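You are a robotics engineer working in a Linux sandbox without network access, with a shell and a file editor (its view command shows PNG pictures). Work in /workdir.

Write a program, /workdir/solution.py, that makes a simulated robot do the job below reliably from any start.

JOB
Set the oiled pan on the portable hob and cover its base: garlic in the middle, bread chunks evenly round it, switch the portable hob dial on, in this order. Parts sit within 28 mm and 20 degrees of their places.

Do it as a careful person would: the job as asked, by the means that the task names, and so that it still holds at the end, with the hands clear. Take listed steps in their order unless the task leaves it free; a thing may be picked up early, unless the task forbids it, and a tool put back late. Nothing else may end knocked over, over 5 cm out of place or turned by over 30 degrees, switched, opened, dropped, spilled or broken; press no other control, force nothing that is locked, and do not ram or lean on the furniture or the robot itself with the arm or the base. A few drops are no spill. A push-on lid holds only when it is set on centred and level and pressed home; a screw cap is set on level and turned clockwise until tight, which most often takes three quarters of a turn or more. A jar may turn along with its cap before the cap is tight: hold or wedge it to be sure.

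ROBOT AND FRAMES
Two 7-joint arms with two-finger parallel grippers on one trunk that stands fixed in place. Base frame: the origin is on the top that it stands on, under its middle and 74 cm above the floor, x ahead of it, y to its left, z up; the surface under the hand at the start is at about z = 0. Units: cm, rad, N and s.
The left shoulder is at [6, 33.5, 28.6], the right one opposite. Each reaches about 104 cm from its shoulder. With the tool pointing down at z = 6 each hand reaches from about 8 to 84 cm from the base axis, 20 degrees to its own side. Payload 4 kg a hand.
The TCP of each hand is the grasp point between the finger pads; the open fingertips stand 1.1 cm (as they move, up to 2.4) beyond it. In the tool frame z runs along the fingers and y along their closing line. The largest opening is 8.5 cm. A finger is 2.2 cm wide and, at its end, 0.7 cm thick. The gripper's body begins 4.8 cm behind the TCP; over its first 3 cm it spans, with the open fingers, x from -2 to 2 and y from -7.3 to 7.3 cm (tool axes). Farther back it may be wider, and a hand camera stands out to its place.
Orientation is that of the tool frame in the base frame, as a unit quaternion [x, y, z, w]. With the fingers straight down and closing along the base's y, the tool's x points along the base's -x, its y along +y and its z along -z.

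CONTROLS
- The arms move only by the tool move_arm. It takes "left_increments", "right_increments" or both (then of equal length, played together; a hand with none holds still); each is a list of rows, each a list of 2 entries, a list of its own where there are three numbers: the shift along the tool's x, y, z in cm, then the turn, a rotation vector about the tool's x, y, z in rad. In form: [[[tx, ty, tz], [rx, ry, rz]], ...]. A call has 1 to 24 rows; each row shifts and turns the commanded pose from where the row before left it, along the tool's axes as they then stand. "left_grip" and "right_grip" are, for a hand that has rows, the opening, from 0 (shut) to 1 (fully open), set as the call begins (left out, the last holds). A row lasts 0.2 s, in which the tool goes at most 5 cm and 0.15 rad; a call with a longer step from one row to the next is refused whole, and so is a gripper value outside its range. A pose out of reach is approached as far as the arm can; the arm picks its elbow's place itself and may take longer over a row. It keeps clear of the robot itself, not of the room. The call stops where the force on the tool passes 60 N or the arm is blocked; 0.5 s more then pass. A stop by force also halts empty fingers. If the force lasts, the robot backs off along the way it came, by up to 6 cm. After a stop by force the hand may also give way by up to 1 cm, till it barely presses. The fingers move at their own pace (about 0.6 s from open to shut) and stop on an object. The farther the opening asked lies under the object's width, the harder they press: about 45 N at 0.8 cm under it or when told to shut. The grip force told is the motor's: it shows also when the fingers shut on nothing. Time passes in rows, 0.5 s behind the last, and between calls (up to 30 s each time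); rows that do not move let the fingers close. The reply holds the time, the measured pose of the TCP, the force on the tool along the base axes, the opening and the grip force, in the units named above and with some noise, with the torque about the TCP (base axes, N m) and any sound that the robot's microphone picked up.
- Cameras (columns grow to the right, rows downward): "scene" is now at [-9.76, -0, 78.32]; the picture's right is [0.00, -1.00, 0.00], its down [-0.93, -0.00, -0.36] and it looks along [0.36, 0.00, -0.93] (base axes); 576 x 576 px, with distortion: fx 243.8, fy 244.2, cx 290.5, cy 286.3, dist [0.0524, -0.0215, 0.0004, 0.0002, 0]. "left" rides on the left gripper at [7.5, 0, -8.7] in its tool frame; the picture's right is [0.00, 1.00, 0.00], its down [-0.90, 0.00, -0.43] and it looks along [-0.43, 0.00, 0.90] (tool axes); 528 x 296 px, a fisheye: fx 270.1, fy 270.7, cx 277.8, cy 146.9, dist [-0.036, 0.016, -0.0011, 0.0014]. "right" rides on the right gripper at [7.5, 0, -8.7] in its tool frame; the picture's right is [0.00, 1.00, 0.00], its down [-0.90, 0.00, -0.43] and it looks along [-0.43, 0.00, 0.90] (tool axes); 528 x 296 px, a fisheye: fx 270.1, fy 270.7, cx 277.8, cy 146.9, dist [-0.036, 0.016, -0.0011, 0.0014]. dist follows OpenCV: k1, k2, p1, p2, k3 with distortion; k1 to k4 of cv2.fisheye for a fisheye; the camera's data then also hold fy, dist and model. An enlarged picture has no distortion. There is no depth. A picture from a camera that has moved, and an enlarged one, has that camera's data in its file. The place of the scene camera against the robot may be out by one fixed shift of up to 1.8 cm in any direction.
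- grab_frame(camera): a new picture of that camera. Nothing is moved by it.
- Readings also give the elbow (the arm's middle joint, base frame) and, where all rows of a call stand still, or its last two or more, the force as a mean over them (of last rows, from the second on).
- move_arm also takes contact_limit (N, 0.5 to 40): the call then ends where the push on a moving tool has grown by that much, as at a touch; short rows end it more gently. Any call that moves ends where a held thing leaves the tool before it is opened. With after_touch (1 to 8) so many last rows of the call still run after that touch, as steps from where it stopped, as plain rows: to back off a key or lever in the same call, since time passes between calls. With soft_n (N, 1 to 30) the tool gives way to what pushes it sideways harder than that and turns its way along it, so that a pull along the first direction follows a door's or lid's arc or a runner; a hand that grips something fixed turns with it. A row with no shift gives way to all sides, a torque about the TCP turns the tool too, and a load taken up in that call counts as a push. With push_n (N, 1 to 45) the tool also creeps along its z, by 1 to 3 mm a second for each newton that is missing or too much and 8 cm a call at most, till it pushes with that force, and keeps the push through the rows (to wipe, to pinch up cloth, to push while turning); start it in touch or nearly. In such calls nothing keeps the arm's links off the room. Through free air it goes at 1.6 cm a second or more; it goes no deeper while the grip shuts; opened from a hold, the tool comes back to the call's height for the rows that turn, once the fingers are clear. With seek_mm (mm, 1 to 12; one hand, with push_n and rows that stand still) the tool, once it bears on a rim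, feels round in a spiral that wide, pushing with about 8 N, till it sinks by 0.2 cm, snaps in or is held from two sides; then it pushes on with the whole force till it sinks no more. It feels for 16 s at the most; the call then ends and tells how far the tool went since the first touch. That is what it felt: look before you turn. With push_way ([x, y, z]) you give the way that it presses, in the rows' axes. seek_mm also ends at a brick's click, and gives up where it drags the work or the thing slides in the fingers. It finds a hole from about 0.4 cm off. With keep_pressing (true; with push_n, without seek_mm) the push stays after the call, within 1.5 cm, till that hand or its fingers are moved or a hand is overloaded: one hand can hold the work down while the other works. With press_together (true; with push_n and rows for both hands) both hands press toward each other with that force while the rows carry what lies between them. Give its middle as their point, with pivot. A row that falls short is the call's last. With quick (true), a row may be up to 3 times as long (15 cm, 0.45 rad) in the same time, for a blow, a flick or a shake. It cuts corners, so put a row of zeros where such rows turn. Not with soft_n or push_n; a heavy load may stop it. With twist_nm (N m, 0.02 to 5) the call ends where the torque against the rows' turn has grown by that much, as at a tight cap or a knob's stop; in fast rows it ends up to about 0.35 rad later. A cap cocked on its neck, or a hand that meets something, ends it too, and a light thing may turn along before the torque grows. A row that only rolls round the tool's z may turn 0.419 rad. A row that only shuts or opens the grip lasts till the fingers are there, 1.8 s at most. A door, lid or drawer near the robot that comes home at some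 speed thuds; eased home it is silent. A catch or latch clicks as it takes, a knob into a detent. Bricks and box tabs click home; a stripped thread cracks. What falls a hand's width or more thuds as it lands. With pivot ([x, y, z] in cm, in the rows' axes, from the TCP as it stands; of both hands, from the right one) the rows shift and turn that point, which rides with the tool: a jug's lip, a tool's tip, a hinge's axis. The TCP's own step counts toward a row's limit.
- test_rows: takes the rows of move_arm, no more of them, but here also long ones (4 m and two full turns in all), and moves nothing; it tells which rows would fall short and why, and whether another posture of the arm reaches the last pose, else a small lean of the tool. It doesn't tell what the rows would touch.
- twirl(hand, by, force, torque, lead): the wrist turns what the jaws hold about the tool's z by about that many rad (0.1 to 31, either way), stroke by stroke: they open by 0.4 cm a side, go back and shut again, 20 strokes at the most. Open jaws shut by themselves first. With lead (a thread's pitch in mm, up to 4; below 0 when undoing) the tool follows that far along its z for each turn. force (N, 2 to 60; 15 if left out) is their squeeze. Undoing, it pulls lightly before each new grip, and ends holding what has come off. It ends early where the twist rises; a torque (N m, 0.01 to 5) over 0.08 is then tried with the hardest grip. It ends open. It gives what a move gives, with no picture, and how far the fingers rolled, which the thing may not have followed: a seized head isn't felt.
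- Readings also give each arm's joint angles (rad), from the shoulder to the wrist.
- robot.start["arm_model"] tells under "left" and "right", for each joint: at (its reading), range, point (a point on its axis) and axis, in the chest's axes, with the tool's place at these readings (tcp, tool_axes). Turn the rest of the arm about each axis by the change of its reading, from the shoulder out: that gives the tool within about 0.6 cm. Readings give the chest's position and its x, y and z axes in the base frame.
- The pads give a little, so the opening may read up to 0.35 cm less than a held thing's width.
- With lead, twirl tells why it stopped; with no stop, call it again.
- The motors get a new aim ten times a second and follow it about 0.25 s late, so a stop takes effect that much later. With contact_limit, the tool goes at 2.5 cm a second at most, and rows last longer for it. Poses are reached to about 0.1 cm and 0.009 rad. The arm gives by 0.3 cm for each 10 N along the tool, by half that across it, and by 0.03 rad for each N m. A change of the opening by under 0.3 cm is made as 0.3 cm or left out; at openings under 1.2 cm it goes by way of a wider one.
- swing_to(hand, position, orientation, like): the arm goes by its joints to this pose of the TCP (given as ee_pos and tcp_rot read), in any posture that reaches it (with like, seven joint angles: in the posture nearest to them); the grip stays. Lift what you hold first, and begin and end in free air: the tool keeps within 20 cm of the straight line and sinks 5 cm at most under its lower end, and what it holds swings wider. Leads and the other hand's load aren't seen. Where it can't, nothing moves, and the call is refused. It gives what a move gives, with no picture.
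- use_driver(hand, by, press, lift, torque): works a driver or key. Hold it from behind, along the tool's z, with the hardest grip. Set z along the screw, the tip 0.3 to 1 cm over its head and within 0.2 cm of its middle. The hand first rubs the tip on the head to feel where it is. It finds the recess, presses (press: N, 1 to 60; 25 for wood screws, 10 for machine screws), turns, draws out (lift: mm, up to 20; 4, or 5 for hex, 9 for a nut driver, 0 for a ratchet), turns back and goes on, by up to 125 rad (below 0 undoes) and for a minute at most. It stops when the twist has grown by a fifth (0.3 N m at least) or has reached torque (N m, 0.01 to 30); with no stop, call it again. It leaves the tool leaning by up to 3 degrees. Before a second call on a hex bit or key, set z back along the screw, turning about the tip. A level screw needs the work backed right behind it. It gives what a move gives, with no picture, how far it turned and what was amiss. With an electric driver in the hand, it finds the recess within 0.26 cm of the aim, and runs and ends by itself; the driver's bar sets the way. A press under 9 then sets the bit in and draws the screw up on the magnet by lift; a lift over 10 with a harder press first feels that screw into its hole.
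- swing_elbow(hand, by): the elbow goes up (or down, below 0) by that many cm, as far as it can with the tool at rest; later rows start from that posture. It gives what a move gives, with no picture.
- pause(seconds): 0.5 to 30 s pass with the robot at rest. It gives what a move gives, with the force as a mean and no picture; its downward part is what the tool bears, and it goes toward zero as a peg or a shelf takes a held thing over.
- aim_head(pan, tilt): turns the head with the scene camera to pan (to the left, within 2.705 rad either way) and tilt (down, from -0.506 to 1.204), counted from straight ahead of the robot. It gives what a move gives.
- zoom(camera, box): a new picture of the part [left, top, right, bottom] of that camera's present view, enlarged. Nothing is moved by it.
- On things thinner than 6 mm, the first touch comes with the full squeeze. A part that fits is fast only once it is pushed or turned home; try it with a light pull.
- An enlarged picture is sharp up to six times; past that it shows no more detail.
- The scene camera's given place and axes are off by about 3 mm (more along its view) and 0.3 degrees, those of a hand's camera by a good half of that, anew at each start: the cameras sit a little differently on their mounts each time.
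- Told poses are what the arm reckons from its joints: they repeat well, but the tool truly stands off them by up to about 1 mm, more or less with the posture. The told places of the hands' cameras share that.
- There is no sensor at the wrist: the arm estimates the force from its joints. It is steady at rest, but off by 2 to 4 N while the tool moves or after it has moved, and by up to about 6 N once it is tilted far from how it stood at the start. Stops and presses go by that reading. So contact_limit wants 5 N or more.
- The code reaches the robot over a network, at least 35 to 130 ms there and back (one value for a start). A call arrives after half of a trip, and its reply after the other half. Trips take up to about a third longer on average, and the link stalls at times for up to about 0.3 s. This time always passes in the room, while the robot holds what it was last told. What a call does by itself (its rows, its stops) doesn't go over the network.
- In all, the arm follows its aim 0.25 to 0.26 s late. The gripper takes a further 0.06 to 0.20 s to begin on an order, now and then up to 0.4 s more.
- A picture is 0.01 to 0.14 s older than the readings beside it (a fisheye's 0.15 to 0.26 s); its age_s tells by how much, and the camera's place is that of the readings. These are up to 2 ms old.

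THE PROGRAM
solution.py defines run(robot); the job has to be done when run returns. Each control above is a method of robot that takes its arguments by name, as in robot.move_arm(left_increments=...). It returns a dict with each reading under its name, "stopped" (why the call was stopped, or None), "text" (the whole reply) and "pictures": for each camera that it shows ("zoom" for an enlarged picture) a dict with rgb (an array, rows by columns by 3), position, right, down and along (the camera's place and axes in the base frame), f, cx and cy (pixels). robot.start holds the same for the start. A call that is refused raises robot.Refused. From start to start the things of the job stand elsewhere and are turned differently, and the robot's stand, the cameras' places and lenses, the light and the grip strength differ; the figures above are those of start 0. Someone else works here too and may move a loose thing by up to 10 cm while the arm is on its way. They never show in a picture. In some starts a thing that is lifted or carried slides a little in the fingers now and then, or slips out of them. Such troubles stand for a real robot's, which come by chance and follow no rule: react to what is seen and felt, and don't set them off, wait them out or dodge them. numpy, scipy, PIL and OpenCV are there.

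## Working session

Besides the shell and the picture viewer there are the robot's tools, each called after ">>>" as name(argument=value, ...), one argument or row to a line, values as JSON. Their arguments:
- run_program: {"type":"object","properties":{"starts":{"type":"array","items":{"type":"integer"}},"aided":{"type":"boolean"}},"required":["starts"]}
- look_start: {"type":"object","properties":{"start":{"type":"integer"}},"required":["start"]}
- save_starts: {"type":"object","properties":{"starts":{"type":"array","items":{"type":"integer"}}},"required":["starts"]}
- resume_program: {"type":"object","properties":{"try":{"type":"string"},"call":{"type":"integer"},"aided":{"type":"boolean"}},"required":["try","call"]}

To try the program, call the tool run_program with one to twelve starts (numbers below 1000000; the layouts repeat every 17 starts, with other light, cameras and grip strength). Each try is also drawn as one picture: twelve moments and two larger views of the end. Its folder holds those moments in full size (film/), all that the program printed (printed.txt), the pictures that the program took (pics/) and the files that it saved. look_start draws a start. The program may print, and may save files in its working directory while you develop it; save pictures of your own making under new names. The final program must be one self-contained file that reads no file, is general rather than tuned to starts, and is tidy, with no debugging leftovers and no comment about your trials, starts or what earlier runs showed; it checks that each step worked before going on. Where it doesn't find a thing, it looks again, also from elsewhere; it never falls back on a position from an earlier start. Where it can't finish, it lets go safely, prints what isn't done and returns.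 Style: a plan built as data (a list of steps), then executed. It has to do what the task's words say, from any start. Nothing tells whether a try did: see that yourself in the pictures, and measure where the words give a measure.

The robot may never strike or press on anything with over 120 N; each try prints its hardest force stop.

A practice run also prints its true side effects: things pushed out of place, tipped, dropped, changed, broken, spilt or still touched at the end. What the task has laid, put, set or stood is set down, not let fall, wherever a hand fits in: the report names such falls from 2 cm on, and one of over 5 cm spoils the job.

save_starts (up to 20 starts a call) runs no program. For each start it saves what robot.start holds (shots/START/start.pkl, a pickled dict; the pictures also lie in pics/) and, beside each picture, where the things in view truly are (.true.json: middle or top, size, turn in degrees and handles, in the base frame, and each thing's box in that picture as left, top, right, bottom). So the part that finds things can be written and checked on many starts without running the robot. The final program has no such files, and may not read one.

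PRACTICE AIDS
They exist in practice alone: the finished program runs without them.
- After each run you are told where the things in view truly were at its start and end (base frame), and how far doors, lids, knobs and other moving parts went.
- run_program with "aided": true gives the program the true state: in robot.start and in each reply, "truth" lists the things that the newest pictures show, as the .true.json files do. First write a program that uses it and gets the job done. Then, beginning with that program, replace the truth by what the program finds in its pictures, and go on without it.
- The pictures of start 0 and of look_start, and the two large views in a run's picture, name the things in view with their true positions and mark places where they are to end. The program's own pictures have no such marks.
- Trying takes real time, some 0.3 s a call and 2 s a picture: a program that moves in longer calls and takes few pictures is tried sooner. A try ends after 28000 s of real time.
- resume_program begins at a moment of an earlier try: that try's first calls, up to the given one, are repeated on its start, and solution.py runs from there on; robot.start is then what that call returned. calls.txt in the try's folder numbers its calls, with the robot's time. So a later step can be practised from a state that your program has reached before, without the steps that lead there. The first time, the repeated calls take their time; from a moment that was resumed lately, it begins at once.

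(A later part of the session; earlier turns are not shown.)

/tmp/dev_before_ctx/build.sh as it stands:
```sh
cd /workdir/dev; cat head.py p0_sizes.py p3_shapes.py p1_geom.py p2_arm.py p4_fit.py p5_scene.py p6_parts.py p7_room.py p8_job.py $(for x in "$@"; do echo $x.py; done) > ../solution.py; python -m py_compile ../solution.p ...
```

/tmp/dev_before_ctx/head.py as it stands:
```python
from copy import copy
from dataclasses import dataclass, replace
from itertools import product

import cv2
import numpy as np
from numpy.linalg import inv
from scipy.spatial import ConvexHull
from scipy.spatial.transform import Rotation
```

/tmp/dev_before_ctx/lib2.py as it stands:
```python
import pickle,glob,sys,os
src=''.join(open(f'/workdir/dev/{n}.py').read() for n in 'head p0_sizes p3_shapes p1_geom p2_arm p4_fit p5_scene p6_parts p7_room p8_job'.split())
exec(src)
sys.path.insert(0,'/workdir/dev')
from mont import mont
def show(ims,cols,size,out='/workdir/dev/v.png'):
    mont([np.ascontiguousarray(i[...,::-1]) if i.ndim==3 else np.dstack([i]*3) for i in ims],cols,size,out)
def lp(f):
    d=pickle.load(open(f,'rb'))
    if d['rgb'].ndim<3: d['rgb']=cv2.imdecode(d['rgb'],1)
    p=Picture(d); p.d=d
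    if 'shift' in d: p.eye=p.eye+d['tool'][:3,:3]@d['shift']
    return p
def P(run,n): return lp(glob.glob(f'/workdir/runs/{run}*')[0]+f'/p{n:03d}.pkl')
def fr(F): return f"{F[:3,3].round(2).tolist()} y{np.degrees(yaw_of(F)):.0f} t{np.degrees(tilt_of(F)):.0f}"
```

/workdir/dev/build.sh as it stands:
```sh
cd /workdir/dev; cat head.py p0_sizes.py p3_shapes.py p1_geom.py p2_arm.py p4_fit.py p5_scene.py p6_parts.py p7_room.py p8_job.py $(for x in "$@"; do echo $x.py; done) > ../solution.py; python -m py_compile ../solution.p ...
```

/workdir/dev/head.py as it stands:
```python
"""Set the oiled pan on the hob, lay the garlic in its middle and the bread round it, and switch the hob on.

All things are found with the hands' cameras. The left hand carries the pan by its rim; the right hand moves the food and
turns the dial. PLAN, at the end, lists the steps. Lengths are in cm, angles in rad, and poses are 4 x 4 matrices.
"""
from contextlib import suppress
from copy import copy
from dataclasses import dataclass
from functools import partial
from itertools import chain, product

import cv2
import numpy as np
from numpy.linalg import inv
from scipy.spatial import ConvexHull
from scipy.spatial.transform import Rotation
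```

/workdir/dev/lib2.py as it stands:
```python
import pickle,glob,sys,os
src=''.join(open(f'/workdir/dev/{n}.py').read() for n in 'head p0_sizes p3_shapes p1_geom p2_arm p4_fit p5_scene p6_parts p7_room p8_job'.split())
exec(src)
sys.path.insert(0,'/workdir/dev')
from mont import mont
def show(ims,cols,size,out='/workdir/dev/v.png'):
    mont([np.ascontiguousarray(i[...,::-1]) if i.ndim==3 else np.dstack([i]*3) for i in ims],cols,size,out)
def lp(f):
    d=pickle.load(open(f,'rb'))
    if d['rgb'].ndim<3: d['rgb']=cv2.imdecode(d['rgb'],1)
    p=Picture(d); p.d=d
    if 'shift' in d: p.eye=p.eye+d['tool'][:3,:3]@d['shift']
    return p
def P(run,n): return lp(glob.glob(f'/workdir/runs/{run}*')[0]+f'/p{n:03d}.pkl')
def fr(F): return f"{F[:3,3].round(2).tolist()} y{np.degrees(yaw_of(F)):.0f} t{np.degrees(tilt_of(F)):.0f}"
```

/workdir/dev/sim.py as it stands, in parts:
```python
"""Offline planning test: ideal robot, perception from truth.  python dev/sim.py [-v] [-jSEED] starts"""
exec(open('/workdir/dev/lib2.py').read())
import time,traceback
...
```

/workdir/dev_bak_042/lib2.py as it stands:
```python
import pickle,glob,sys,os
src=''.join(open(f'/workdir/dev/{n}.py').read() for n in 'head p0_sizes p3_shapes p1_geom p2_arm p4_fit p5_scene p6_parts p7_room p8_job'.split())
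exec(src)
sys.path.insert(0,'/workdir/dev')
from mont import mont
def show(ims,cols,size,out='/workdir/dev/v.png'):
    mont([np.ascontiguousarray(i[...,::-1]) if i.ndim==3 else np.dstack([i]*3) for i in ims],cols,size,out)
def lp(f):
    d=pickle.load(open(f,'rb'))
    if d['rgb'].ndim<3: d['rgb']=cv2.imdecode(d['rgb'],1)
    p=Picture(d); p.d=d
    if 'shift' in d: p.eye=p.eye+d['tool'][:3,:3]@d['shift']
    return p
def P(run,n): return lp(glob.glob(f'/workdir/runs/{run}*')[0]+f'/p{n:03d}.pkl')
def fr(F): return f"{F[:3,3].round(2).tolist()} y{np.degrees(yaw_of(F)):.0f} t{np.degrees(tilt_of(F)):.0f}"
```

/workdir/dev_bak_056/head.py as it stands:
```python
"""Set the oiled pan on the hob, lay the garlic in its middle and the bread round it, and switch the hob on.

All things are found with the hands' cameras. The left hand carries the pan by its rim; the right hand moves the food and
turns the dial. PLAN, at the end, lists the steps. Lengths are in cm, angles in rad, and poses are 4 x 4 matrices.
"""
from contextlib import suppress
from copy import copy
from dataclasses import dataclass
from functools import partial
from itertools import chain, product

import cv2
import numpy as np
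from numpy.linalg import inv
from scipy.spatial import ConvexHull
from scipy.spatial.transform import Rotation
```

```bash
cd /workdir; pgrep -af sim.py; cat dev/sim_new_a.txt | tail -n +5 | cut -c1-420; export OMP_NUM_THREADS=1 OPENBLAS_NUM_THREADS=1; timeout 500 python dev/sim.py 15 16 | cut -c1-420
```

```text
4: cpu 109 t 570 | pan side -45 | ASIDE([ 21 -17] t0>8 c5.1 w2.3 s15,7) | 3.0/w2.3/s15,15 | 2.0 | 2.1 | 2.1 | 2.0 | 2.3 | DRAG[  4. -10.]([38 -7] t0>0 c1.2 w4.4 s0,0) | 2.3 | ASIDE([ 24 -36] t0>0 c2.8 w4.2 s30,30) | 3.2/w3.7/s15,15 | ASIDE([26 -7] t0>16 c3.5 w4.3 s21,5) | 2.4 | OK
5: cpu 59 t 505 | pan side -45 | ASIDE([ 19 -18] t0>8 c4.9 w2.3 s30,22) | 3.0/w2.3/s15,15 | 3.1/w4.0/s15,15 | 2.1 | 3.5/w3.7/s15,15 | 2.9 | 2.3 | 2.4 | 4.7/w4.0/s15,15 | ASIDE([ 36 -29] t0>0 c1.8 w4.2 s15,15) | 2.6 | OK
6: cpu 56 t 472 | pan side -45 | 2.8 | 2.9 | 2.7 | 2.8 | 2.1 | 2.3 | 4.2/w3.7/s15,15 | 2.6 | ASIDE([ 19 -28] t0>0 c4.1 w3.7 s30,30) | 3.0/w3.7/s15,15 | OK
7: cpu 99 t 528 | pan side 105 | DRAG[-11. -11.]([46 -7] t0>0 c4.0 w2.7 s11,11) | 3.0/w2.3/s15,15 | 2.0 | 2.0 | 2.8 | 2.1 | 2.3 | 2.6 | ASIDE([ 22 -34] t0>0 c2.8 w4.2 s30,30) | 3.9/w3.7/s15,15 | ASIDE([20 -7] t0>0 c5.0 w4.0 s15,15) | 2.3 | OK
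8: cpu 190 t 637 | pan side -45 | DRAG[ 0. -6.]([ 22 -24] t0>0 c2.7 w2.7 s23,23) | 4.8/w2.3/s30,30 | 2.5 | 4.1/w4.0/s15,15 | 2.0 | 1.6 | 2.3 | ASIDE([ 20 -17] t0>0 c6.6 w4.1 s21,21) | 3.0/w3.7/s15,15 | ASIDE([19  1] t0>0 c3.1 w4.0 s15,15) | 3.5/w3.7/s15,15 | ASIDE([51 -8] t163>120 c16.0 w3.7 s3,45) | ASIDE([ 38 -16] t174>72 c12.7 w4.2 s42,61) | ASIDE([ 38 -16] t117>32 c5.5 w4.5 s48,44) | 2.5 | OK
15: cpu 123 t 632 | pan side -45 | ASIDE([ 29 -37] t0>8 c4.1 w2.3 s30,22) | 3.0/w2.3/s15,15 | 2.1 | 1.9 | 2.8 | 1.6 | 3.4/w3.7/s0,0 | ASIDE([ 18 -18] t0>0 c2.8 w4.2 s30,30) | 4.2/w3.7/s15,15 | ASIDE([ 18 -26] t0>0 c4.1 w3.7 s45,45) | 2.4 | DRAG[-28.  -0.]([47 -7] t80>80 c2.5 w3.9 s8,8) | ASIDE([19 -7] t79>16 c3.4 w4.2 s37,25) | 3.7/w3.7/s15,15 | OK
16: cpu 94 t 487 | pan side 75 | 2.1 | 2.1 | 2.1 | 2.1 | 2.1 | 2.3 | 2.3 | ASIDE([ 18 -18] t0>0 c4.2 w4.0 s30,30) | 2.9 | DRAG[ 0. -4.]([18 -5] t0>0 c1.4 w3.6 s15,15) | 6.0/w3.7/s30,30 | OK
```

```bash
cd /workdir; sh dev/build.sh log resume2; sed "s#/workdir/dev/{n}.py#/workdir/dev_bak_056/{n}.py#" dev/lib2.py > dev/lib2_old.py; sed "s#dev/lib2.py#dev/lib2_old.py#" dev/sim.py > dev/sim_old.py; export OMP_NUM_THREADS=1 OPENBLAS_NUM_THREADS=1; nohup python dev/sim_old.py 3 7 8 9 13 15 16 4 > dev/sim_old.txt 2>&1 &
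```

```text
1950 ../solution.py
```

>>> resume_program(
  try="055_start1024",
  call=1224,
  aided=true,
)

```text
start 1024: the program ran to its end; ended at 3295 s after 423 calls; force stops 0; side effects: none; picture: runs/061_start1024/film.png
truly, at the start (base frame, cm): oiled pan middle [38.0, 36.0, 3.3], turned 60.0 degrees; garlic clove middle [21.0, -17.0, 0.9], turned 97.0 degrees; bread chunk middle [37.9, -7.2, 3.1], turned -143.0 degrees; bread chunk middle [23.8, -36.4, 1.5], turned 83.0 degrees; bread chunk middle [33.5, -36.5, 1.5], turned -89.0 degrees; bread chunk middle [40.8, -35.8, 1.5], turned -124.0 degrees; bread chunk middle [36.5, -26.2, 3.1], turned -9.0 degrees; bread chunk middle [31.5, -18.2, 3.1], turned -38.0 degrees; bread chunk middle [44.9, -19.1, 3.1], turned 86.0 degrees; bread chunk middle [26.2, -7.2, 3.1], turned 169.0 degrees; portable hob dial middle [23.8, 1.9, 6.3], turned to 0.0 degrees (shut 0.0, open 90.0); bread board middle [37.2, -18.6, 0.8], turned -94.0 degrees; leaflet middle [62.5, -26.0, 13.3], turned -91.0 degrees
truly, at the end (base frame, cm): oiled pan middle [35.6, 13.6, 8.5], turned -150.0 degrees; garlic clove middle [39.2, 8.5, 6.6], turned -87.0 degrees; bread chunk middle [34.5, 3.8, 7.2], turned -135.0 degrees; bread chunk middle [34.6, 12.7, 7.2], turned 137.0 degrees; bread chunk middle [44.5, 8.1, 7.2], turned -7.0 degrees; bread chunk middle [38.8, 2.7, 7.2], turned -93.0 degrees; bread chunk middle [39.2, 13.7, 7.2], turned 92.0 degrees; bread chunk middle [33.4, 8.3, 7.2], turned 179.0 degrees; bread chunk middle [43.0, 3.5, 7.2], turned -44.0 degrees; bread chunk middle [43.5, 12.4, 7.2], turned 44.0 degrees; portable hob dial middle [23.8, 1.9, 6.3], turned to 89.8 degrees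 (shut 0.0, open 90.0); bread board middle [36.8, -18.8, 0.8], turned -94.0 degrees
truly, parts that move: portable hob dial turns from 0 (shut) to 90 (open) degrees: 0 at the start, 0 to 89.8 on the way, 89.8 at the end
lay a bread chunk in place 8: a bread chunk is not where it was seen
Done: the pan is on the hob with its base covered, and the hob is on.
```

```bash
cd /workdir && grep -v -e '!!     ' -e measure_pan -e posture -e survey runs/061*/log.txt | cut -c1-170 | head -50; cut -c1-380 dev/sim_old.txt
```

```text
[2474] swing_to left
[2485] swing_to right
[2495] look_at_dial [24.06, 1.92, 7.3] y44 t0 shift [0. 0. 0.] TRUE [23.8, 1.9, 6.3] yNone tNone 
[2504] look_at_dial [23.7, 1.77, 7.3] y44 t0 shift [0. 0. 0.] TRUE [23.8, 1.9, 6.3] yNone tNone 
[2579] examine [51.8, -7.32, 1.99] y105 t143 q0.94 p19 TRUE [51.6, -7.2, 1.8] y107.0 t147 
[2615] glance True [51.78, -7.37, 1.99] y106 t143 q0.92 p20 TRUE [51.6, -7.2, 1.8] y107.0 t147 
[2648] pick cost 3.1 w3.71 gap 0.35 slant 13 3.84>3.88/0.1 3.29>3.31/0.8 DRAG goal [49.64, -35.24, 1.99] y105 t143 call 77 
[2686] examine FAILED [49.5, -34.98, 1.85] y105 t143 q-1.00 p24 TRUE [51.4, -8.5, 1.2] y84.0 t165
[2686] !! lay a bread chunk in place 8: a bread chunk is not where it was seen
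[2740] examine [51.34, -8.64, 1.6] y83 t160 q0.88 p42 TRUE [51.4, -8.5, 1.2] y84.0 t165 
[2775] glance True [51.37, -8.62, 1.6] y82 t160 q0.88 p43 TRUE [51.4, -8.5, 1.2] y84.0 t165 
[2820] pick cost 2.8 w4.30 gap 0.35 slant 2 4.00>3.99/0.1 3.45>3.46/1.1 DRAG goal [49.52, -35.58, 1.6] y83 t160 call 170 
[2821] STOP row 3 (right hand): the force on the tool changed by as much as was as
[2839] examine [51.26, -8.63, 1.31] y77 t164 q0.91 p47 TRUE [51.2, -8.5, 1.2] y77.0 t165 
[2874] glance True [51.29, -8.63, 1.31] y75 t164 q0.93 p48 TRUE [51.2, -8.5, 1.2] y77.0 t165 
[2906] pick cost 3.0 w4.24 gap 0.35 slant 1 4.26>4.29/0.0 3.71>3.76/1.2 DRAG goal [49.44, -35.57, 1.31] y77 t164 call 209 
[2907] STOP row 4 (right hand): the held thing left the tool
[2915] STOP row 10 (right hand): the force on the tool changed by as much as was a
[2935] examine [50.5, -20.74, 1.33] y73 t162 q0.88 p52 TRUE [50.4, -20.6, 1.2] y76.0 t163 
[2973] glance True [50.47, -20.72, 1.33] y75 t162 q0.93 p53 TRUE [50.4, -20.6, 1.2] y76.0 t163 
[3000] pick cost 2.2 w4.50 gap 0.7 slant 21 4.71>4.75/0.0 4.16>4.22/1.0 DRAG goal [49.56, -34.71, 1.33] y73 t162 call 254 
[3004] STOP row 20 (right hand): the held thing left the tool
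[3027] examine [49.58, -34.7, 1.25] y79 t164 q0.89 p57 TRUE [49.5, -34.6, 1.2] y81.0 t165 
[3061] glance True [49.55, -34.56, 1.25] y84 t164 q0.95 p58 TRUE [49.5, -34.6, 1.2] y81.0 t165 
[3089] pick cost 13.8 w3.83 gap 0.35 slant 45 3.98>3.99/0.2 3.43>3.46/1.3 goal [39.5, -19.5, 4.08] y-78 t64 call 293 
[3098] holds True F1.2 [39.44, -19.56, 9.21] y-78 t64 TRUE [39.3, -19.7, 9.2] y-81.0 t65 
[3120] examine [40.0, -19.93, 3.59] y-121 t83 q0.86 p62 TRUE [39.9, -19.9, 3.6] y-116.0 t82 
[3137] glance True [39.98, -19.94, 3.59] y-118 t83 q0.84 p63 TRUE [39.9, -19.9, 3.6] y-116.0 t82 
[3171] pick cost 3.7 w4.18 gap 0.7 slant 42 4.09>4.14/0.0 3.54>3.46/3.1 goal [39.5, -19.5, 3.41] y-68 t16 call 340 
[3176] holds True F3.0 [39.41, -19.46, 8.52] y-68 t16 TRUE [39.3, -19.5, 8.5] y-67.0 t15 
[3189] examine [39.49, -19.26, 3.09] y-67 t0 q0.96 p65 TRUE [39.4, -19.2, 3.1] y-67.0 t0 
[3201] glance True [39.51, -19.21, 3.09] y-67 t0 q0.96 p66 TRUE [39.4, -19.2, 3.1] y-67.0 t0 
[3224] pick cost 3.2 w3.67 gap 0.7 slant 15 3.90>3.91/0.1 3.35>3.34/1.2 goal [43.32, 3.55, 7.2] y-45 t0 call 372 
[3228] holds True F0.4 [43.3, 3.54, 12.08] y-45 t0 TRUE [43.1, 3.5, 12.0] y-44.0 t1 
[3235] glance True [43.06, 3.58, 7.22] y-48 t0 q0.98 p67 TRUE [43.0, 3.5, 7.2] y-44.0 t0 
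[3264] look_at_dial [23.91, 1.84, 7.3] y46 t0 shift [-0.13  0.15 -0.02] TRUE [23.8, 1.9, 6.3] yNone tNone 
[3283] STOP row 6 (right hand): the torque grew by the amount asked
[3288] look_at_dial [23.88, 1.84, 7.3] y-46 t0 shift [-0.13  0.15 -0.02] TRUE [23.8, 1.9, 6.3] yNone tNone 
[3295] !! Done: the pan is on the hob with its base covered, and the hob is on.
[3295] END real 874 cpu 221 pics 83 calls 420
3: cpu 124 t 632 | pan side -105 | PUSH[-6.  2.]([23 -1] t151>151 c7.4 w0.3 s6,6) | ASIDE([17  1] t162>96 c16.9 w2.3 s29,56) | ASIDE([ 41 -23] t118>56 c9.3 w1.8 s23,39) | ASIDE([ 41 -23] t56>40 c6.7 w2.0 s7,20) | 3.0/w2.3/s0,0 | 2.6 | 2.6 | 2.1 | 2.1 | 1.9 | 3.6/w3.7/s0,0 | 2.7 | ASIDE([ 32 -29] t0>0 c3.6 w4.2 s15,15) | 3.9/w3.7/s15,15 | OK
7: cpu 67 t 528 | pan side 105 | DRAG[-11. -11.]([46 -7] t0>0 c4.0 w2.7 s11,11) | 3.0/w2.3/s15,15 | 2.0 | 2.0 | 2.8 | 2.1 | 2.3 | 2.6 | ASIDE([ 22 -34] t0>0 c2.8 w4.2 s30,30) | 3.9/w3.7/s15,15 | ASIDE([20 -7] t0>0 c4.7 w4.0 s15,15) | 2.3 | OK
8: cpu 69 t 607 | pan side -45 | DRAG[ 0. -6.]([ 22 -24] t0>0 c3.4 w2.7 s24,24) | 4.8/w2.3/s30,30 | 3.3/w4.0/s15,15 | 2.6 | 3.8/w4.0/s15,15 | 2.0 | 2.3 | 2.3 | ASIDE([ 20 -17] t0>0 c6.8 w4.1 s21,21) | 3.5/w3.7/s15,15 | ASIDE([51 -8] t163>120 c15.8 w3.7 s2,45) | ASIDE([ 37 -16] t174>72 c12.8 w4.2 s41,61) | ASIDE([ 38 -17] t117>16 c5.9 w4.5 s42,60) | 2.5 | OK
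9: cpu 59 t 553 | pan side 45 | pan side -45 | DRAG[-0. -5.]([ 49 -31] t0>0 c4.4 w2.5 s26,26) | 1.5 | 2.0 | 2.7 | 2.8 | 2.1 | 2.3 | 2.9 | ASIDE([22 -9] t0>8 c6.6 w4.3 s21,13) | 2.5 | ASIDE([ 23 -34] t0>0 c4.6 w4.2 s45,45) | 2.6 | OK
13: cpu 76 t 533 | pan side -90 | DRAG[-2. -4.]([14 -6] t0>0 c5.0 w2.7 s21,21) | 5.0/w2.5/s15,15 | 2.2 | 2.1 | 2.1 | 2.1 | 3.1/w3.7/s15,15 | ASIDE([ 23 -37] t0>0 c2.8 w4.2 s30,30) | 3.1/w3.7/s15,15 | ASIDE([ 13 -23] t0>0 c4.2 w3.7 s30,30) | 3.2/w3.7/s15,15 | DRAG[ -4. -11.]([42 -8] t0>0 c1.9 w4.3 s12,12) | 3.3/w3.7/s15,15 | OK
15: cpu 78 t 632 | pan side -45 | ASIDE([ 29 -37] t0>8 c4.1 w2.3 s30,22) | 3.0/w2.3/s15,15 | 2.1 | 1.9 | 2.8 | 1.6 | 3.4/w3.7/s0,0 | ASIDE([ 18 -18] t0>0 c2.8 w4.2 s30,30) | 4.2/w3.7/s15,15 | ASIDE([ 18 -26] t0>0 c4.1 w3.7 s45,45) | 2.4 | DRAG[-28.  -0.]([47 -7] t80>80 c2.5 w3.9 s8,8) | ASIDE([19 -7] t79>16 c3.4 w4.2 s37,25) | 3.7/w3.7/s15,15 | OK
16: cpu 56 t 487 | pan side 75 | 2.1 | 2.1 | 2.1 | 2.1 | 2.1 | 2.3 | 2.3 | ASIDE([ 18 -18] t0>0 c4.2 w4.0 s30,30) | 2.9 | DRAG[ 0. -4.]([18 -5] t0>0 c1.4 w3.6 s15,15) | 6.0/w3.7/s30,30 | OK
4: cpu 76 t 570 | pan side -45 | ASIDE([ 21 -17] t0>8 c5.1 w2.3 s15,7) | 3.0/w2.3/s15,15 | 2.0 | 2.1 | 2.1 | 2.0 | 2.3 | DRAG[  4. -10.]([38 -7] t0>0 c1.2 w4.4 s0,0) | 2.3 | ASIDE([ 24 -36] t0>0 c2.8 w4.2 s30,30) | 3.2/w3.7/s15,15 | ASIDE([26 -7] t0>16 c3.5 w4.3 s21,5) | 2.4 | OK
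```

```bash
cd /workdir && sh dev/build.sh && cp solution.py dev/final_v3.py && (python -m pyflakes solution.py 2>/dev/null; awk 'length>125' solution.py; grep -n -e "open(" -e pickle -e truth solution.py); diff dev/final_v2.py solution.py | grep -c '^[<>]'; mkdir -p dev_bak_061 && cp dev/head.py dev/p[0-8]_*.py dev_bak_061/
```

```text
1857 ../solution.py
103
```

>>> run_program(
  starts=[1029,1030,1031,1032,1033,1034,1035,1036,1037],
)

```text
start 1029: the program ran to its end; ended at 1517 s after 808 calls; force stops 0; side effects: none; picture: runs/062_start1029/film.png
truly, at the start (base frame, cm): oiled pan middle [32.4, 30.7, 3.3], turned 64.0 degrees; garlic clove middle [49.2, -31.1, 0.9], turned -118.0 degrees; bread chunk middle [35.2, -27.7, 3.1], turned 90.0 degrees; bread chunk middle [21.9, -8.6, 1.5], turned -80.0 degrees; bread chunk middle [36.5, -12.6, 3.1], turned -8.0 degrees; bread chunk middle [23.0, -33.8, 1.5], turned -26.0 degrees; bread chunk middle [18.4, -22.5, 1.5], turned -40.0 degrees; bread chunk middle [27.8, -26.5, 3.1], turned 89.0 degrees; bread chunk middle [42.0, -37.1, 1.5], turned -65.0 degrees; bread chunk middle [42.8, -24.3, 3.1], turned -55.0 degrees; portable hob dial middle [23.8, 1.9, 6.3], turned to 0.0 degrees (shut 0.0, open 90.0); leaflet middle [62.4, -21.6, 13.3], turned -90.0 degrees; bread board middle [36.0, -20.2, 0.8], turned -92.0 degrees
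truly, at the end (base frame, cm): oiled pan middle [35.8, 13.7, 8.5], turned -149.0 degrees; garlic clove middle [39.2, 8.2, 6.6], turned -90.0 degrees; bread chunk middle [39.2, 2.8, 7.2], turned -90.0 degrees; bread chunk middle [34.5, 4.2, 7.2], turned -132.0 degrees; bread chunk middle [43.7, 3.9, 7.2], turned -43.0 degrees; bread chunk middle [34.9, 13.0, 7.2], turned 136.0 degrees; bread chunk middle [33.6, 8.6, 7.2], turned 178.0 degrees; bread chunk middle [44.7, 8.3, 7.2], turned 2.0 degrees; bread chunk middle [39.5, 14.1, 7.2], turned 88.0 degrees; bread chunk middle [43.9, 12.5, 7.2], turned 47.0 degrees; portable hob dial middle [23.8, 1.9, 6.3], turned to 90.0 degrees (shut 0.0, open 90.0); bread board middle [36.0, -20.3, 0.8], turned -93.0 degrees
truly, parts that move: portable hob dial turns from 0 (shut) to 90 (open) degrees: 0 at the start, 0 to 90 on the way, 90 at the end
lay a bread chunk in place 1: the fingers found no bread chunk
lay a bread chunk in place 6: the bread chunk has slipped
Done: the pan is on the hob with its base covered, and the hob is on.

start 1030: the program ran to its end; ended at 1286 s after 708 calls; force stops 0; side effects: none; picture: runs/062_start1030/film.png
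truly, at the start (base frame, cm): oiled pan middle [45.1, 36.2, 3.3], turned 161.0 degrees; garlic clove middle [28.1, -39.7, 2.5], turned -85.0 degrees; bread chunk middle [21.4, -42.8, 1.5], turned 12.0 degrees; bread chunk middle [32.4, -47.7, 1.5], turned -125.0 degrees; bread chunk middle [36.8, -23.0, 3.1], turned -7.0 degrees; bread chunk middle [33.7, -31.2, 3.1], turned 127.0 degrees; bread chunk middle [36.1, -38.2, 3.1], turned -5.0 degrees; bread chunk middle [46.6, -16.6, 1.5], turned 166.0 degrees; bread chunk middle [44.1, -30.6, 3.1], turned 89.0 degrees; bread chunk middle [28.6, -18.8, 3.1], turned -148.0 degrees; portable hob dial middle [23.8, -8.1, 6.3], turned to 0.0 degrees (shut 0.0, open 90.0); leaflet middle [62.4, -32.4, 13.3], turned -90.0 degrees; bread board middle [36.3, -30.6, 0.8], turned -91.0 degrees
truly, at the end (base frame, cm): oiled pan middle [35.6, 3.7, 8.5], turned -150.0 degrees; garlic clove middle [38.9, -1.6, 6.6], turned -88.0 degrees; bread chunk middle [34.8, 3.1, 7.2], turned 134.0 degrees; bread chunk middle [39.1, 4.2, 7.2], turned 89.0 degrees; bread chunk middle [33.2, -1.5, 7.2], turned -180.0 degrees; bread chunk middle [44.4, -1.9, 7.2], turned -3.0 degrees; bread chunk middle [38.8, -7.2, 7.2], turned -91.0 degrees; bread chunk middle [43.4, -6.4, 7.2], turned -43.0 degrees; bread chunk middle [43.4, 2.7, 7.2], turned 47.0 degrees; bread chunk middle [34.2, -5.8, 7.2], turned -134.0 degrees; portable hob dial middle [23.8, -8.1, 6.3], turned to 90.0 degrees (shut 0.0, open 90.0); bread board middle [36.3, -30.6, 0.8], turned -91.0 degrees
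truly, parts that move: portable hob dial turns from 0 (shut) to 90 (open) degrees: 0 at the start, 0 to 90 on the way, 90 at the end
lay a bread chunk in place 8: the bread chunk has slipped
lay a bread chunk in place 8: the fingers found no bread chunk
Done: the pan is on the hob with its base covered, and the hob is on.

start 1031: the program ran to its end; ended at 940 s after 535 calls; force stops 0; side effects: none; picture: runs/062_start1031/film.png
truly, at the start (base frame, cm): oiled pan middle [32.6, 42.5, 3.3], turned -38.0 degrees; garlic clove middle [42.8, -31.8, 2.5], turned -88.0 degrees; bread chunk middle [28.1, -37.3, 1.5], turned -49.0 degrees; bread chunk middle [19.2, -23.9, 1.5], turned 166.0 degrees; bread chunk middle [35.3, -12.5, 3.1], turned -6.0 degrees; bread chunk middle [46.3, -12.2, 3.1], turned 118.0 degrees; bread chunk middle [34.9, -27.7, 3.1], turned -4.0 degrees; bread chunk middle [27.2, -23.6, 3.1], turned 92.0 degrees; bread chunk middle [42.8, -19.9, 3.1], turned 91.0 degrees; bread chunk middle [20.4, -32.1, 1.5], turned 158.0 degrees; portable hob dial middle [23.8, 1.9, 6.3], turned to 0.0 degrees (shut 0.0, open 90.0); leaflet middle [62.6, -17.9, 13.3], turned -90.0 degrees; bread board middle [35.0, -20.1, 0.8], turned -90.0 degrees
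truly, at the end (base frame, cm): oiled pan middle [36.3, 13.7, 8.5], turned -153.0 degrees; garlic clove middle [39.4, 8.1, 6.6], turned -91.0 degrees; bread chunk middle [44.8, 7.7, 7.2], turned -1.0 degrees; bread chunk middle [43.4, 3.1, 7.2], turned -45.0 degrees; bread chunk middle [34.8, 4.1, 7.2], turned -133.0 degrees; bread chunk middle [44.1, 12.3, 7.2], turned 41.0 degrees; bread chunk middle [39.1, 2.6, 7.2], turned -90.0 degrees; bread chunk middle [39.5, 13.0, 7.2], turned 83.0 degrees; bread chunk middle [35.2, 12.7, 7.2], turned 133.0 degrees; bread chunk middle [33.6, 8.3, 7.2], turned 180.0 degrees; portable hob dial middle [23.8, 1.9, 6.3], turned to 90.0 degrees (shut 0.0, open 90.0); bread board middle [35.0, -20.1, 0.8], turned -90.0 degrees
truly, parts that move: portable hob dial turns from 0 (shut) to 90 (open) degrees: 0 at the start, 0 to 90 on the way, 90 at the end
lay a bread chunk in place 1: the fingers found no bread chunk
Done: the pan is on the hob with its base covered, and the hob is on.

start 1032: the program ran to its end; ended at 1138 s after 627 calls; force stops 0; side effects: none; picture: runs/062_start1032/film.png
truly, at the start (base frame, cm): oiled pan middle [40.8, 47.9, 3.3], turned 31.0 degrees; garlic clove middle [42.7, -21.4, 2.5], turned 32.0 degrees; bread chunk middle [30.0, -30.0, 1.5], turned -147.0 degrees; bread chunk middle [44.9, -30.1, 1.5], turned 85.0 degrees; bread chunk middle [36.9, -8.0, 3.1], turned -6.0 degrees; bread chunk middle [18.6, -2.1, 1.5], turned -64.0 degrees; bread chunk middle [18.2, -16.3, 1.5], turned 172.0 degrees; bread chunk middle [48.4, -2.4, 2.5], turned 161.0 degrees; bread chunk middle [44.3, -15.5, 3.1], turned 90.0 degrees; bread chunk middle [28.6, -21.3,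 3.1], turned 86.0 degrees; portable hob dial middle [23.8, 6.9, 6.3], turned to 0.0 degrees (shut 0.0, open 90.0); leaflet middle [62.4, -16.6, 13.3], turned -90.0 degrees; bread board middle [36.5, -15.6, 0.8], turned -91.0 degrees
truly, at the end (base frame, cm): oiled pan middle [35.5, 18.5, 8.5], turned -148.0 degrees; garlic clove middle [39.0, 13.1, 6.6], turned -89.0 degrees; bread chunk middle [34.4, 8.9, 7.2], turned -132.0 degrees; bread chunk middle [38.9, 7.6, 7.2], turned -85.0 degrees; bread chunk middle [43.4, 17.8, 7.2], turned 49.0 degrees; bread chunk middle [34.6, 17.7, 7.2], turned 138.0 degrees; bread chunk middle [38.9, 18.6, 7.2], turned 93.0 degrees; bread chunk middle [43.3, 8.5, 7.2], turned -41.0 degrees; bread chunk middle [33.9, 13.1, 7.2], turned 179.0 degrees; bread chunk middle [44.4, 13.3, 7.2], turned 0.0 degrees; portable hob dial middle [23.8, 6.9, 6.3], turned to 90.0 degrees (shut 0.0, open 90.0); bread board middle [36.5, -15.6, 0.8], turned -91.0 degrees
truly, parts that move: portable hob dial turns from 0 (shut) to 90 (open) degrees: 0 at the start, 0 to 90 on the way, 90 at the end
lay a bread chunk in place 8: the right arm ended 3.2 cm and 0.00 rad short (stopped in row 3 (right hand): the held thing left the tool; the commanded pose is now the measured one)
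Done: the pan is on the hob with its base covered, and the hob is on.

start 1033: the program ran to its end; ended at 1061 s after 579 calls; force stops 0; side effects: none; picture: runs/062_start1033/film.png
truly, at the start (base frame, cm): oiled pan middle [37.6, 40.6, 3.3], turned -142.0 degrees; garlic clove middle [14.2, -5.8, 0.9], turned -72.0 degrees; bread chunk middle [20.6, -15.4, 3.1], turned -178.0 degrees; bread chunk middle [23.4, -37.0, 1.5], turned -10.0 degrees; bread chunk middle [12.7, -22.8, 1.5], turned -176.0 degrees; bread chunk middle [27.4, -18.3, 3.1], turned 21.0 degrees; bread chunk middle [30.3, -25.9, 3.1], turned -8.0 degrees; bread chunk middle [42.2, -7.7, 3.1], turned -170.0 degrees; bread chunk middle [37.3, -36.6, 1.5], turned 117.0 degrees; bread chunk middle [40.4, -25.2, 3.1], turned -148.0 degrees; portable hob dial middle [18.8, 1.9, 6.3], turned to 0.0 degrees (shut 0.0, open 90.0); leaflet middle [57.0, -27.0, 13.3], turned -88.0 degrees; bread board middle [30.8, -18.2, 0.8], turned -93.0 degrees
truly, at the end (base frame, cm): oiled pan middle [30.4, 13.7, 8.5], turned -148.0 degrees; garlic clove middle [34.0, 8.3, 6.6], turned -88.0 degrees; bread chunk middle [29.6, 13.0, 7.2], turned 138.0 degrees; bread chunk middle [38.9, 8.3, 7.2], turned 1.0 degrees; bread chunk middle [29.4, 4.0, 7.2], turned -132.0 degrees; bread chunk middle [33.9, 13.8, 7.2], turned 93.0 degrees; bread chunk middle [34.0, 2.8, 7.2], turned -88.0 degrees; bread chunk middle [38.6, 3.8, 7.2], turned -43.0 degrees; bread chunk middle [38.6, 12.7, 7.2], turned 46.0 degrees; bread chunk middle [28.2, 8.2, 7.2], turned -176.0 degrees; portable hob dial middle [18.8, 1.9, 6.3], turned to 90.0 degrees (shut 0.0, open 90.0); bread board middle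 [30.8, -18.2, 0.8], turned -93.0 degrees; leaflet middle [57.0, -27.0, 13.3], turned -88.0 degrees
truly, parts that move: portable hob dial turns from 0 (shut) to 90 (open) degrees: 0 at the start, 0 to 90 on the way, 90 at the end
lay a bread chunk in place 7: the right arm ended 3.2 cm and 0.00 rad short (stopped in row 3 (right hand): the held thing left the tool; the commanded pose is now the measured one)
Done: the pan is on the hob with its base covered, and the hob is on.

start 1034: the program ran to its end; ended at 2450 s after 1313 calls; force stops 0; side effects: none; picture: runs/062_start1034/film.png
truly, at the start (base frame, cm): oiled pan middle [38.4, 39.0, 3.3], turned -125.0 degrees; garlic clove middle [47.4, -27.6, 2.5], turned -170.0 degrees; bread chunk middle [38.3, -14.4, 3.1], turned -67.0 degrees; bread chunk middle [33.9, -29.2, 3.1], turned -23.0 degrees; bread chunk middle [17.4, -18.4, 1.5], turned -15.0 degrees; bread chunk middle [27.6, -13.8, 3.1], turned -108.0 degrees; bread chunk middle [27.6, -41.7, 1.5], turned -65.0 degrees; bread chunk middle [49.6, -13.9, 2.1], turned 131.0 degrees; bread chunk middle [44.6, -22.5, 3.1], turned 97.0 degrees; bread chunk middle [18.7, -26.3, 1.5], turned 122.0 degrees; portable hob dial middle [23.8, -3.1, 6.3], turned to 0.0 degrees (shut 0.0, open 90.0); bread board middle [36.9, -23.5, 0.8], turned -83.0 degrees; leaflet middle [62.8, -28.0, 13.3], turned -90.0 degrees
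truly, at the end (base frame, cm): oiled pan middle [35.2, 9.2, 8.5], turned -146.0 degrees; garlic clove middle [38.9, 4.0, 6.6], turned -87.0 degrees; bread chunk middle [33.9, 3.6, 7.2], turned -175.0 degrees; bread chunk middle [38.6, 9.5, 7.2], turned 90.0 degrees; bread chunk middle [34.3, 8.1, 7.2], turned 139.0 degrees; bread chunk middle [43.2, 8.7, 7.2], turned 53.0 degrees; bread chunk middle [44.4, 4.3, 7.2], turned 4.0 degrees; bread chunk middle [34.6, -0.8, 7.2], turned -131.0 degrees; bread chunk middle [43.5, -0.5, 7.2], turned -39.0 degrees; bread chunk middle [39.2, -1.5, 7.2], turned -88.0 degrees; portable hob dial middle [23.8, -3.1, 6.3], turned to 90.0 degrees (shut 0.0, open 90.0); bread board middle [36.9, -23.5, 0.8], turned -83.0 degrees
truly, parts that move: portable hob dial turns from 0 (shut) to 90 (open) degrees: 0 at the start, 0 to 90 on the way, 90 at the end
lay a bread chunk in place 1: the right arm ended 15.9 cm and 0.18 rad short (stopped in row 8 (right hand): the held thing left the tool; the commanded pose is now the measured one)
lay a bread chunk in place 4: the right arm ended 9.3 cm and 1.32 rad short (stopped in row 16 (right hand): the held thing left the tool; the commanded pose is now the measured one)
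lay a bread chunk in place 5: the right arm ended 19.7 cm and 1.95 rad short (stopped in row 1 (right hand): the held thing left the tool; the commanded pose is now the measured one)
lay a bread chunk in place 5: the bread chunk has slipped
lay a bread chunk in place 6: the bread chunk has slipped
lay a bread chunk in place 6: the bread chunk has slipped
lay a bread chunk in place 6: the right arm ended 3.1 cm and 1.07 rad short (stopped in row 24 (right hand): the held thing left the tool; the commanded pose is now the measured one)
lay a bread chunk in place 7: the right arm ended 3.7 cm and 0.00 rad short (stopped in row 3 (right hand): the held thing left the tool; the commanded pose is now the measured one)
lay a bread chunk in place 7: the right arm ended 3.0 cm and 0.00 rad short (stopped in row 4 (right hand): the held thing left the tool; the commanded pose is now the measured one)
lay a bread chunk in place 7: a bread chunk is not where it was seen
Done: the pan is on the hob with its base covered, and the hob is on.

start 1035: the program ran to its end; ended at 1219 s after 674 calls; force stops 0; side effects: none; picture: runs/062_start1035/film.png
truly, at the start (base frame, cm): oiled pan middle [34.5, 37.1, 3.3], turned 63.0 degrees; garlic clove middle [28.8, -36.9, 0.9], turned -81.0 degrees; bread chunk middle [18.5, -17.8, 1.5], turned 72.0 degrees; bread chunk middle [18.2, -26.0, 1.5], turned 141.0 degrees; bread chunk middle [35.3, -12.5, 3.1], turned -6.0 degrees; bread chunk middle [25.8, -27.2, 3.1], turned -63.0 degrees; bread chunk middle [34.9, -27.7, 3.1], turned -4.0 degrees; bread chunk middle [47.4, -6.3, 2.0], turned 29.0 degrees; bread chunk middle [42.8, -19.9, 3.1], turned 91.0 degrees; bread chunk middle [42.5, -31.5, 3.1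], turned -178.0 degrees; portable hob dial middle [23.8, 1.9, 6.3], turned to 0.0 degrees (shut 0.0, open 90.0); leaflet middle [61.1, -22.7, 13.3], turned -91.0 degrees; bread board middle [35.0, -20.1, 0.8], turned -90.0 degrees
truly, at the end (base frame, cm): oiled pan middle [35.4, 13.6, 8.5], turned -150.0 degrees; garlic clove middle [38.9, 7.9, 6.6], turned -90.0 degrees; bread chunk middle [34.4, 12.8, 7.2], turned 137.0 degrees; bread chunk middle [33.8, 3.9, 7.2], turned -132.0 degrees; bread chunk middle [38.4, 2.4, 7.2], turned -93.0 degrees; bread chunk middle [44.0, 8.0, 7.2], turned -4.0 degrees; bread chunk middle [38.7, 13.6, 7.2], turned 92.0 degrees; bread chunk middle [42.7, 3.2, 7.2], turned -43.0 degrees; bread chunk middle [43.2, 12.4, 7.2], turned 46.0 degrees; bread chunk middle [33.0, 8.1, 7.2], turned 179.0 degrees; portable hob dial middle [23.8, 1.9, 6.3], turned to 90.0 degrees (shut 0.0, open 90.0); bread board middle [34.9, -20.7, 0.8], turned -91.0 degrees
truly, parts that move: portable hob dial turns from 0 (shut) to 90 (open) degrees: 0 at the start, 0 to 90 on the way, 90 at the end
lay a bread chunk in place 6: the right arm ended 1.5 cm and 0.03 rad short (stopped in row 9 (right hand): the held thing left the tool; the commanded pose is now the measured one)
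Done: the pan is on the hob with its base covered, and the hob is on.

start 1036: the program ran to its end; ended at 1110 s after 582 calls; force stops 0; side effects: none; picture: runs/062_start1036/film.png
truly, at the start (base frame, cm): oiled pan middle [44.6, 39.9, 3.3], turned -19.0 degrees; garlic clove middle [47.1, -9.8, 2.5], turned -170.0 degrees; bread chunk middle [39.0, -37.0, 1.5], turned -43.0 degrees; bread chunk middle [28.2, -23.5, 3.1], turned 169.0 degrees; bread chunk middle [37.3, -10.8, 3.1], turned -3.0 degrees; bread chunk middle [26.7, -35.9, 1.5], turned 12.0 degrees; bread chunk middle [17.7, -17.8, 1.5], turned -66.0 degrees; bread chunk middle [17.8, -5.3, 1.5], turned 151.0 degrees; bread chunk middle [45.2, -17.8, 3.1], turned 93.0 degrees; bread chunk middle [41.1, -28.3, 3.1], turned -19.0 degrees; portable hob dial middle [23.8, 1.9, 6.3], turned to 0.0 degrees (shut 0.0, open 90.0); leaflet middle [61.9, -24.7, 13.3], turned -92.0 degrees; bread board middle [37.4, -18.3, 0.8], turned -87.0 degrees
truly, at the end (base frame, cm): oiled pan middle [36.0, 14.0, 8.5], turned -152.0 degrees; garlic clove middle [39.0, 8.6, 6.6], turned -94.0 degrees; bread chunk middle [33.2, 8.7, 7.2], turned -179.0 degrees; bread chunk middle [39.2, 14.0, 7.2], turned 86.0 degrees; bread chunk middle [34.7, 13.2, 7.2], turned 134.0 degrees; bread chunk middle [44.6, 8.1, 7.2], turned 0.0 degrees; bread chunk middle [34.0, 4.4, 7.2], turned -135.0 degrees; bread chunk middle [43.0, 3.5, 7.2], turned -47.0 degrees; bread chunk middle [43.5, 12.6, 7.2], turned 48.0 degrees; bread chunk middle [38.6, 2.7, 7.2], turned -94.0 degrees; portable hob dial middle [23.8, 1.9, 6.3], turned to 90.0 degrees (shut 0.0, open 90.0); bread board middle [37.4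, -18.3, 0.8], turned -87.0 degrees
truly, parts that move: portable hob dial turns from 0 (shut) to 90 (open) degrees: 0 at the start, 0 to 90 on the way, 90 at the end
lay a bread chunk in place 2: the bread chunk has slipped
Done: the pan is on the hob with its base covered, and the hob is on.

start 1037: the program ran to its end; ended at 2155 s after 1134 calls; force stops 0; side effects: none; picture: runs/062_start1037/film.png
truly, at the start (base frame, cm): oiled pan middle [47.2, 26.5, 3.3], turned 15.0 degrees; garlic clove middle [43.6, -16.4, 0.9], turned -55.0 degrees; bread chunk middle [27.3, -11.7, 2.3], turned -178.0 degrees; bread chunk middle [29.6, -38.6, 2.4], turned -73.0 degrees; bread chunk middle [13.4, -18.8, 1.5], turned -22.0 degrees; bread chunk middle [22.6, -34.9, 3.1], turned -23.0 degrees; bread chunk middle [39.9, -41.7, 1.5], turned 63.0 degrees; bread chunk middle [15.7, -27.1, 1.5], turned 80.0 degrees; bread chunk middle [37.8, -24.9, 3.1], turned 91.0 degrees; bread chunk middle [40.6, -34.9, 3.1], turned -162.0 degrees; portable hob dial middle [18.8, -3.1, 6.3], turned to 0.0 degrees (shut 0.0, open 90.0); leaflet middle [57.4, -26.6, 13.3], turned -90.0 degrees; bread board middle [30.0, -25.1, 0.8], turned -90.0 degrees
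truly, at the end (base frame, cm): oiled pan middle [30.9, 9.4, 8.5], turned -151.0 degrees; garlic clove middle [34.3, 3.8, 6.6], turned -92.0 degrees; bread chunk middle [38.4, -0.8, 7.2], turned -47.0 degrees; bread chunk middle [33.8, -1.9, 7.2], turned -97.0 degrees; bread chunk middle [30.2, 8.7, 7.2], turned 134.0 degrees; bread chunk middle [34.4, 8.8, 7.2], turned 90.0 degrees; bread chunk middle [39.6, 3.5, 7.2], turned -1.0 degrees; bread chunk middle [38.8, 7.9, 7.2], turned 41.0 degrees; bread chunk middle [29.2, -0.1, 7.2], turned -140.0 degrees; bread chunk middle [28.6, 4.1, 7.2], turned 174.0 degrees; portable hob dial middle [18.8, -3.1, 6.3], turned to 89.6 degrees (shut 0.0, open 90.0); bread board middle [30.0, -25.2, 0.8], turned -90.0 degrees
truly, parts that move: portable hob dial turns from 0 (shut) to 90 (open) degrees: 0 at the start, 0 to 89.6 on the way, 89.6 at the end
lay a garlic clove in place 0: the right arm ended 0.6 cm and 1.95 rad short (stopped in row 23 (right hand): the held thing left the tool; the commanded pose is now the measured one)
lay a garlic clove in place 0: the fingers found no garlic clove
lay a bread chunk in place 6: the right arm ended 22.7 cm and 1.33 rad short (stopped in row 8 (right hand): the held thing left the tool; the commanded pose is now the measured one)
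lay a bread chunk in place 8: the bread chunk has slipped
lay a bread chunk in place 8: the right arm ended 9.4 cm and 2.50 rad short (stopped in row 13 (right hand): the held thing left the tool; the commanded pose is now the measured one)
Done: the pan is on the hob with its base covered, and the hob is on.
```

```bash
cd /workdir && cmp solution.py dev/final_v3.py && echo same
ls -d runs/062*
```

```text
same
runs/062_start1029
runs/062_start1030
runs/062_start1031
runs/062_start1032
runs/062_start1033
runs/062_start1034
runs/062_start1035
runs/062_start1036
runs/062_start1037
```

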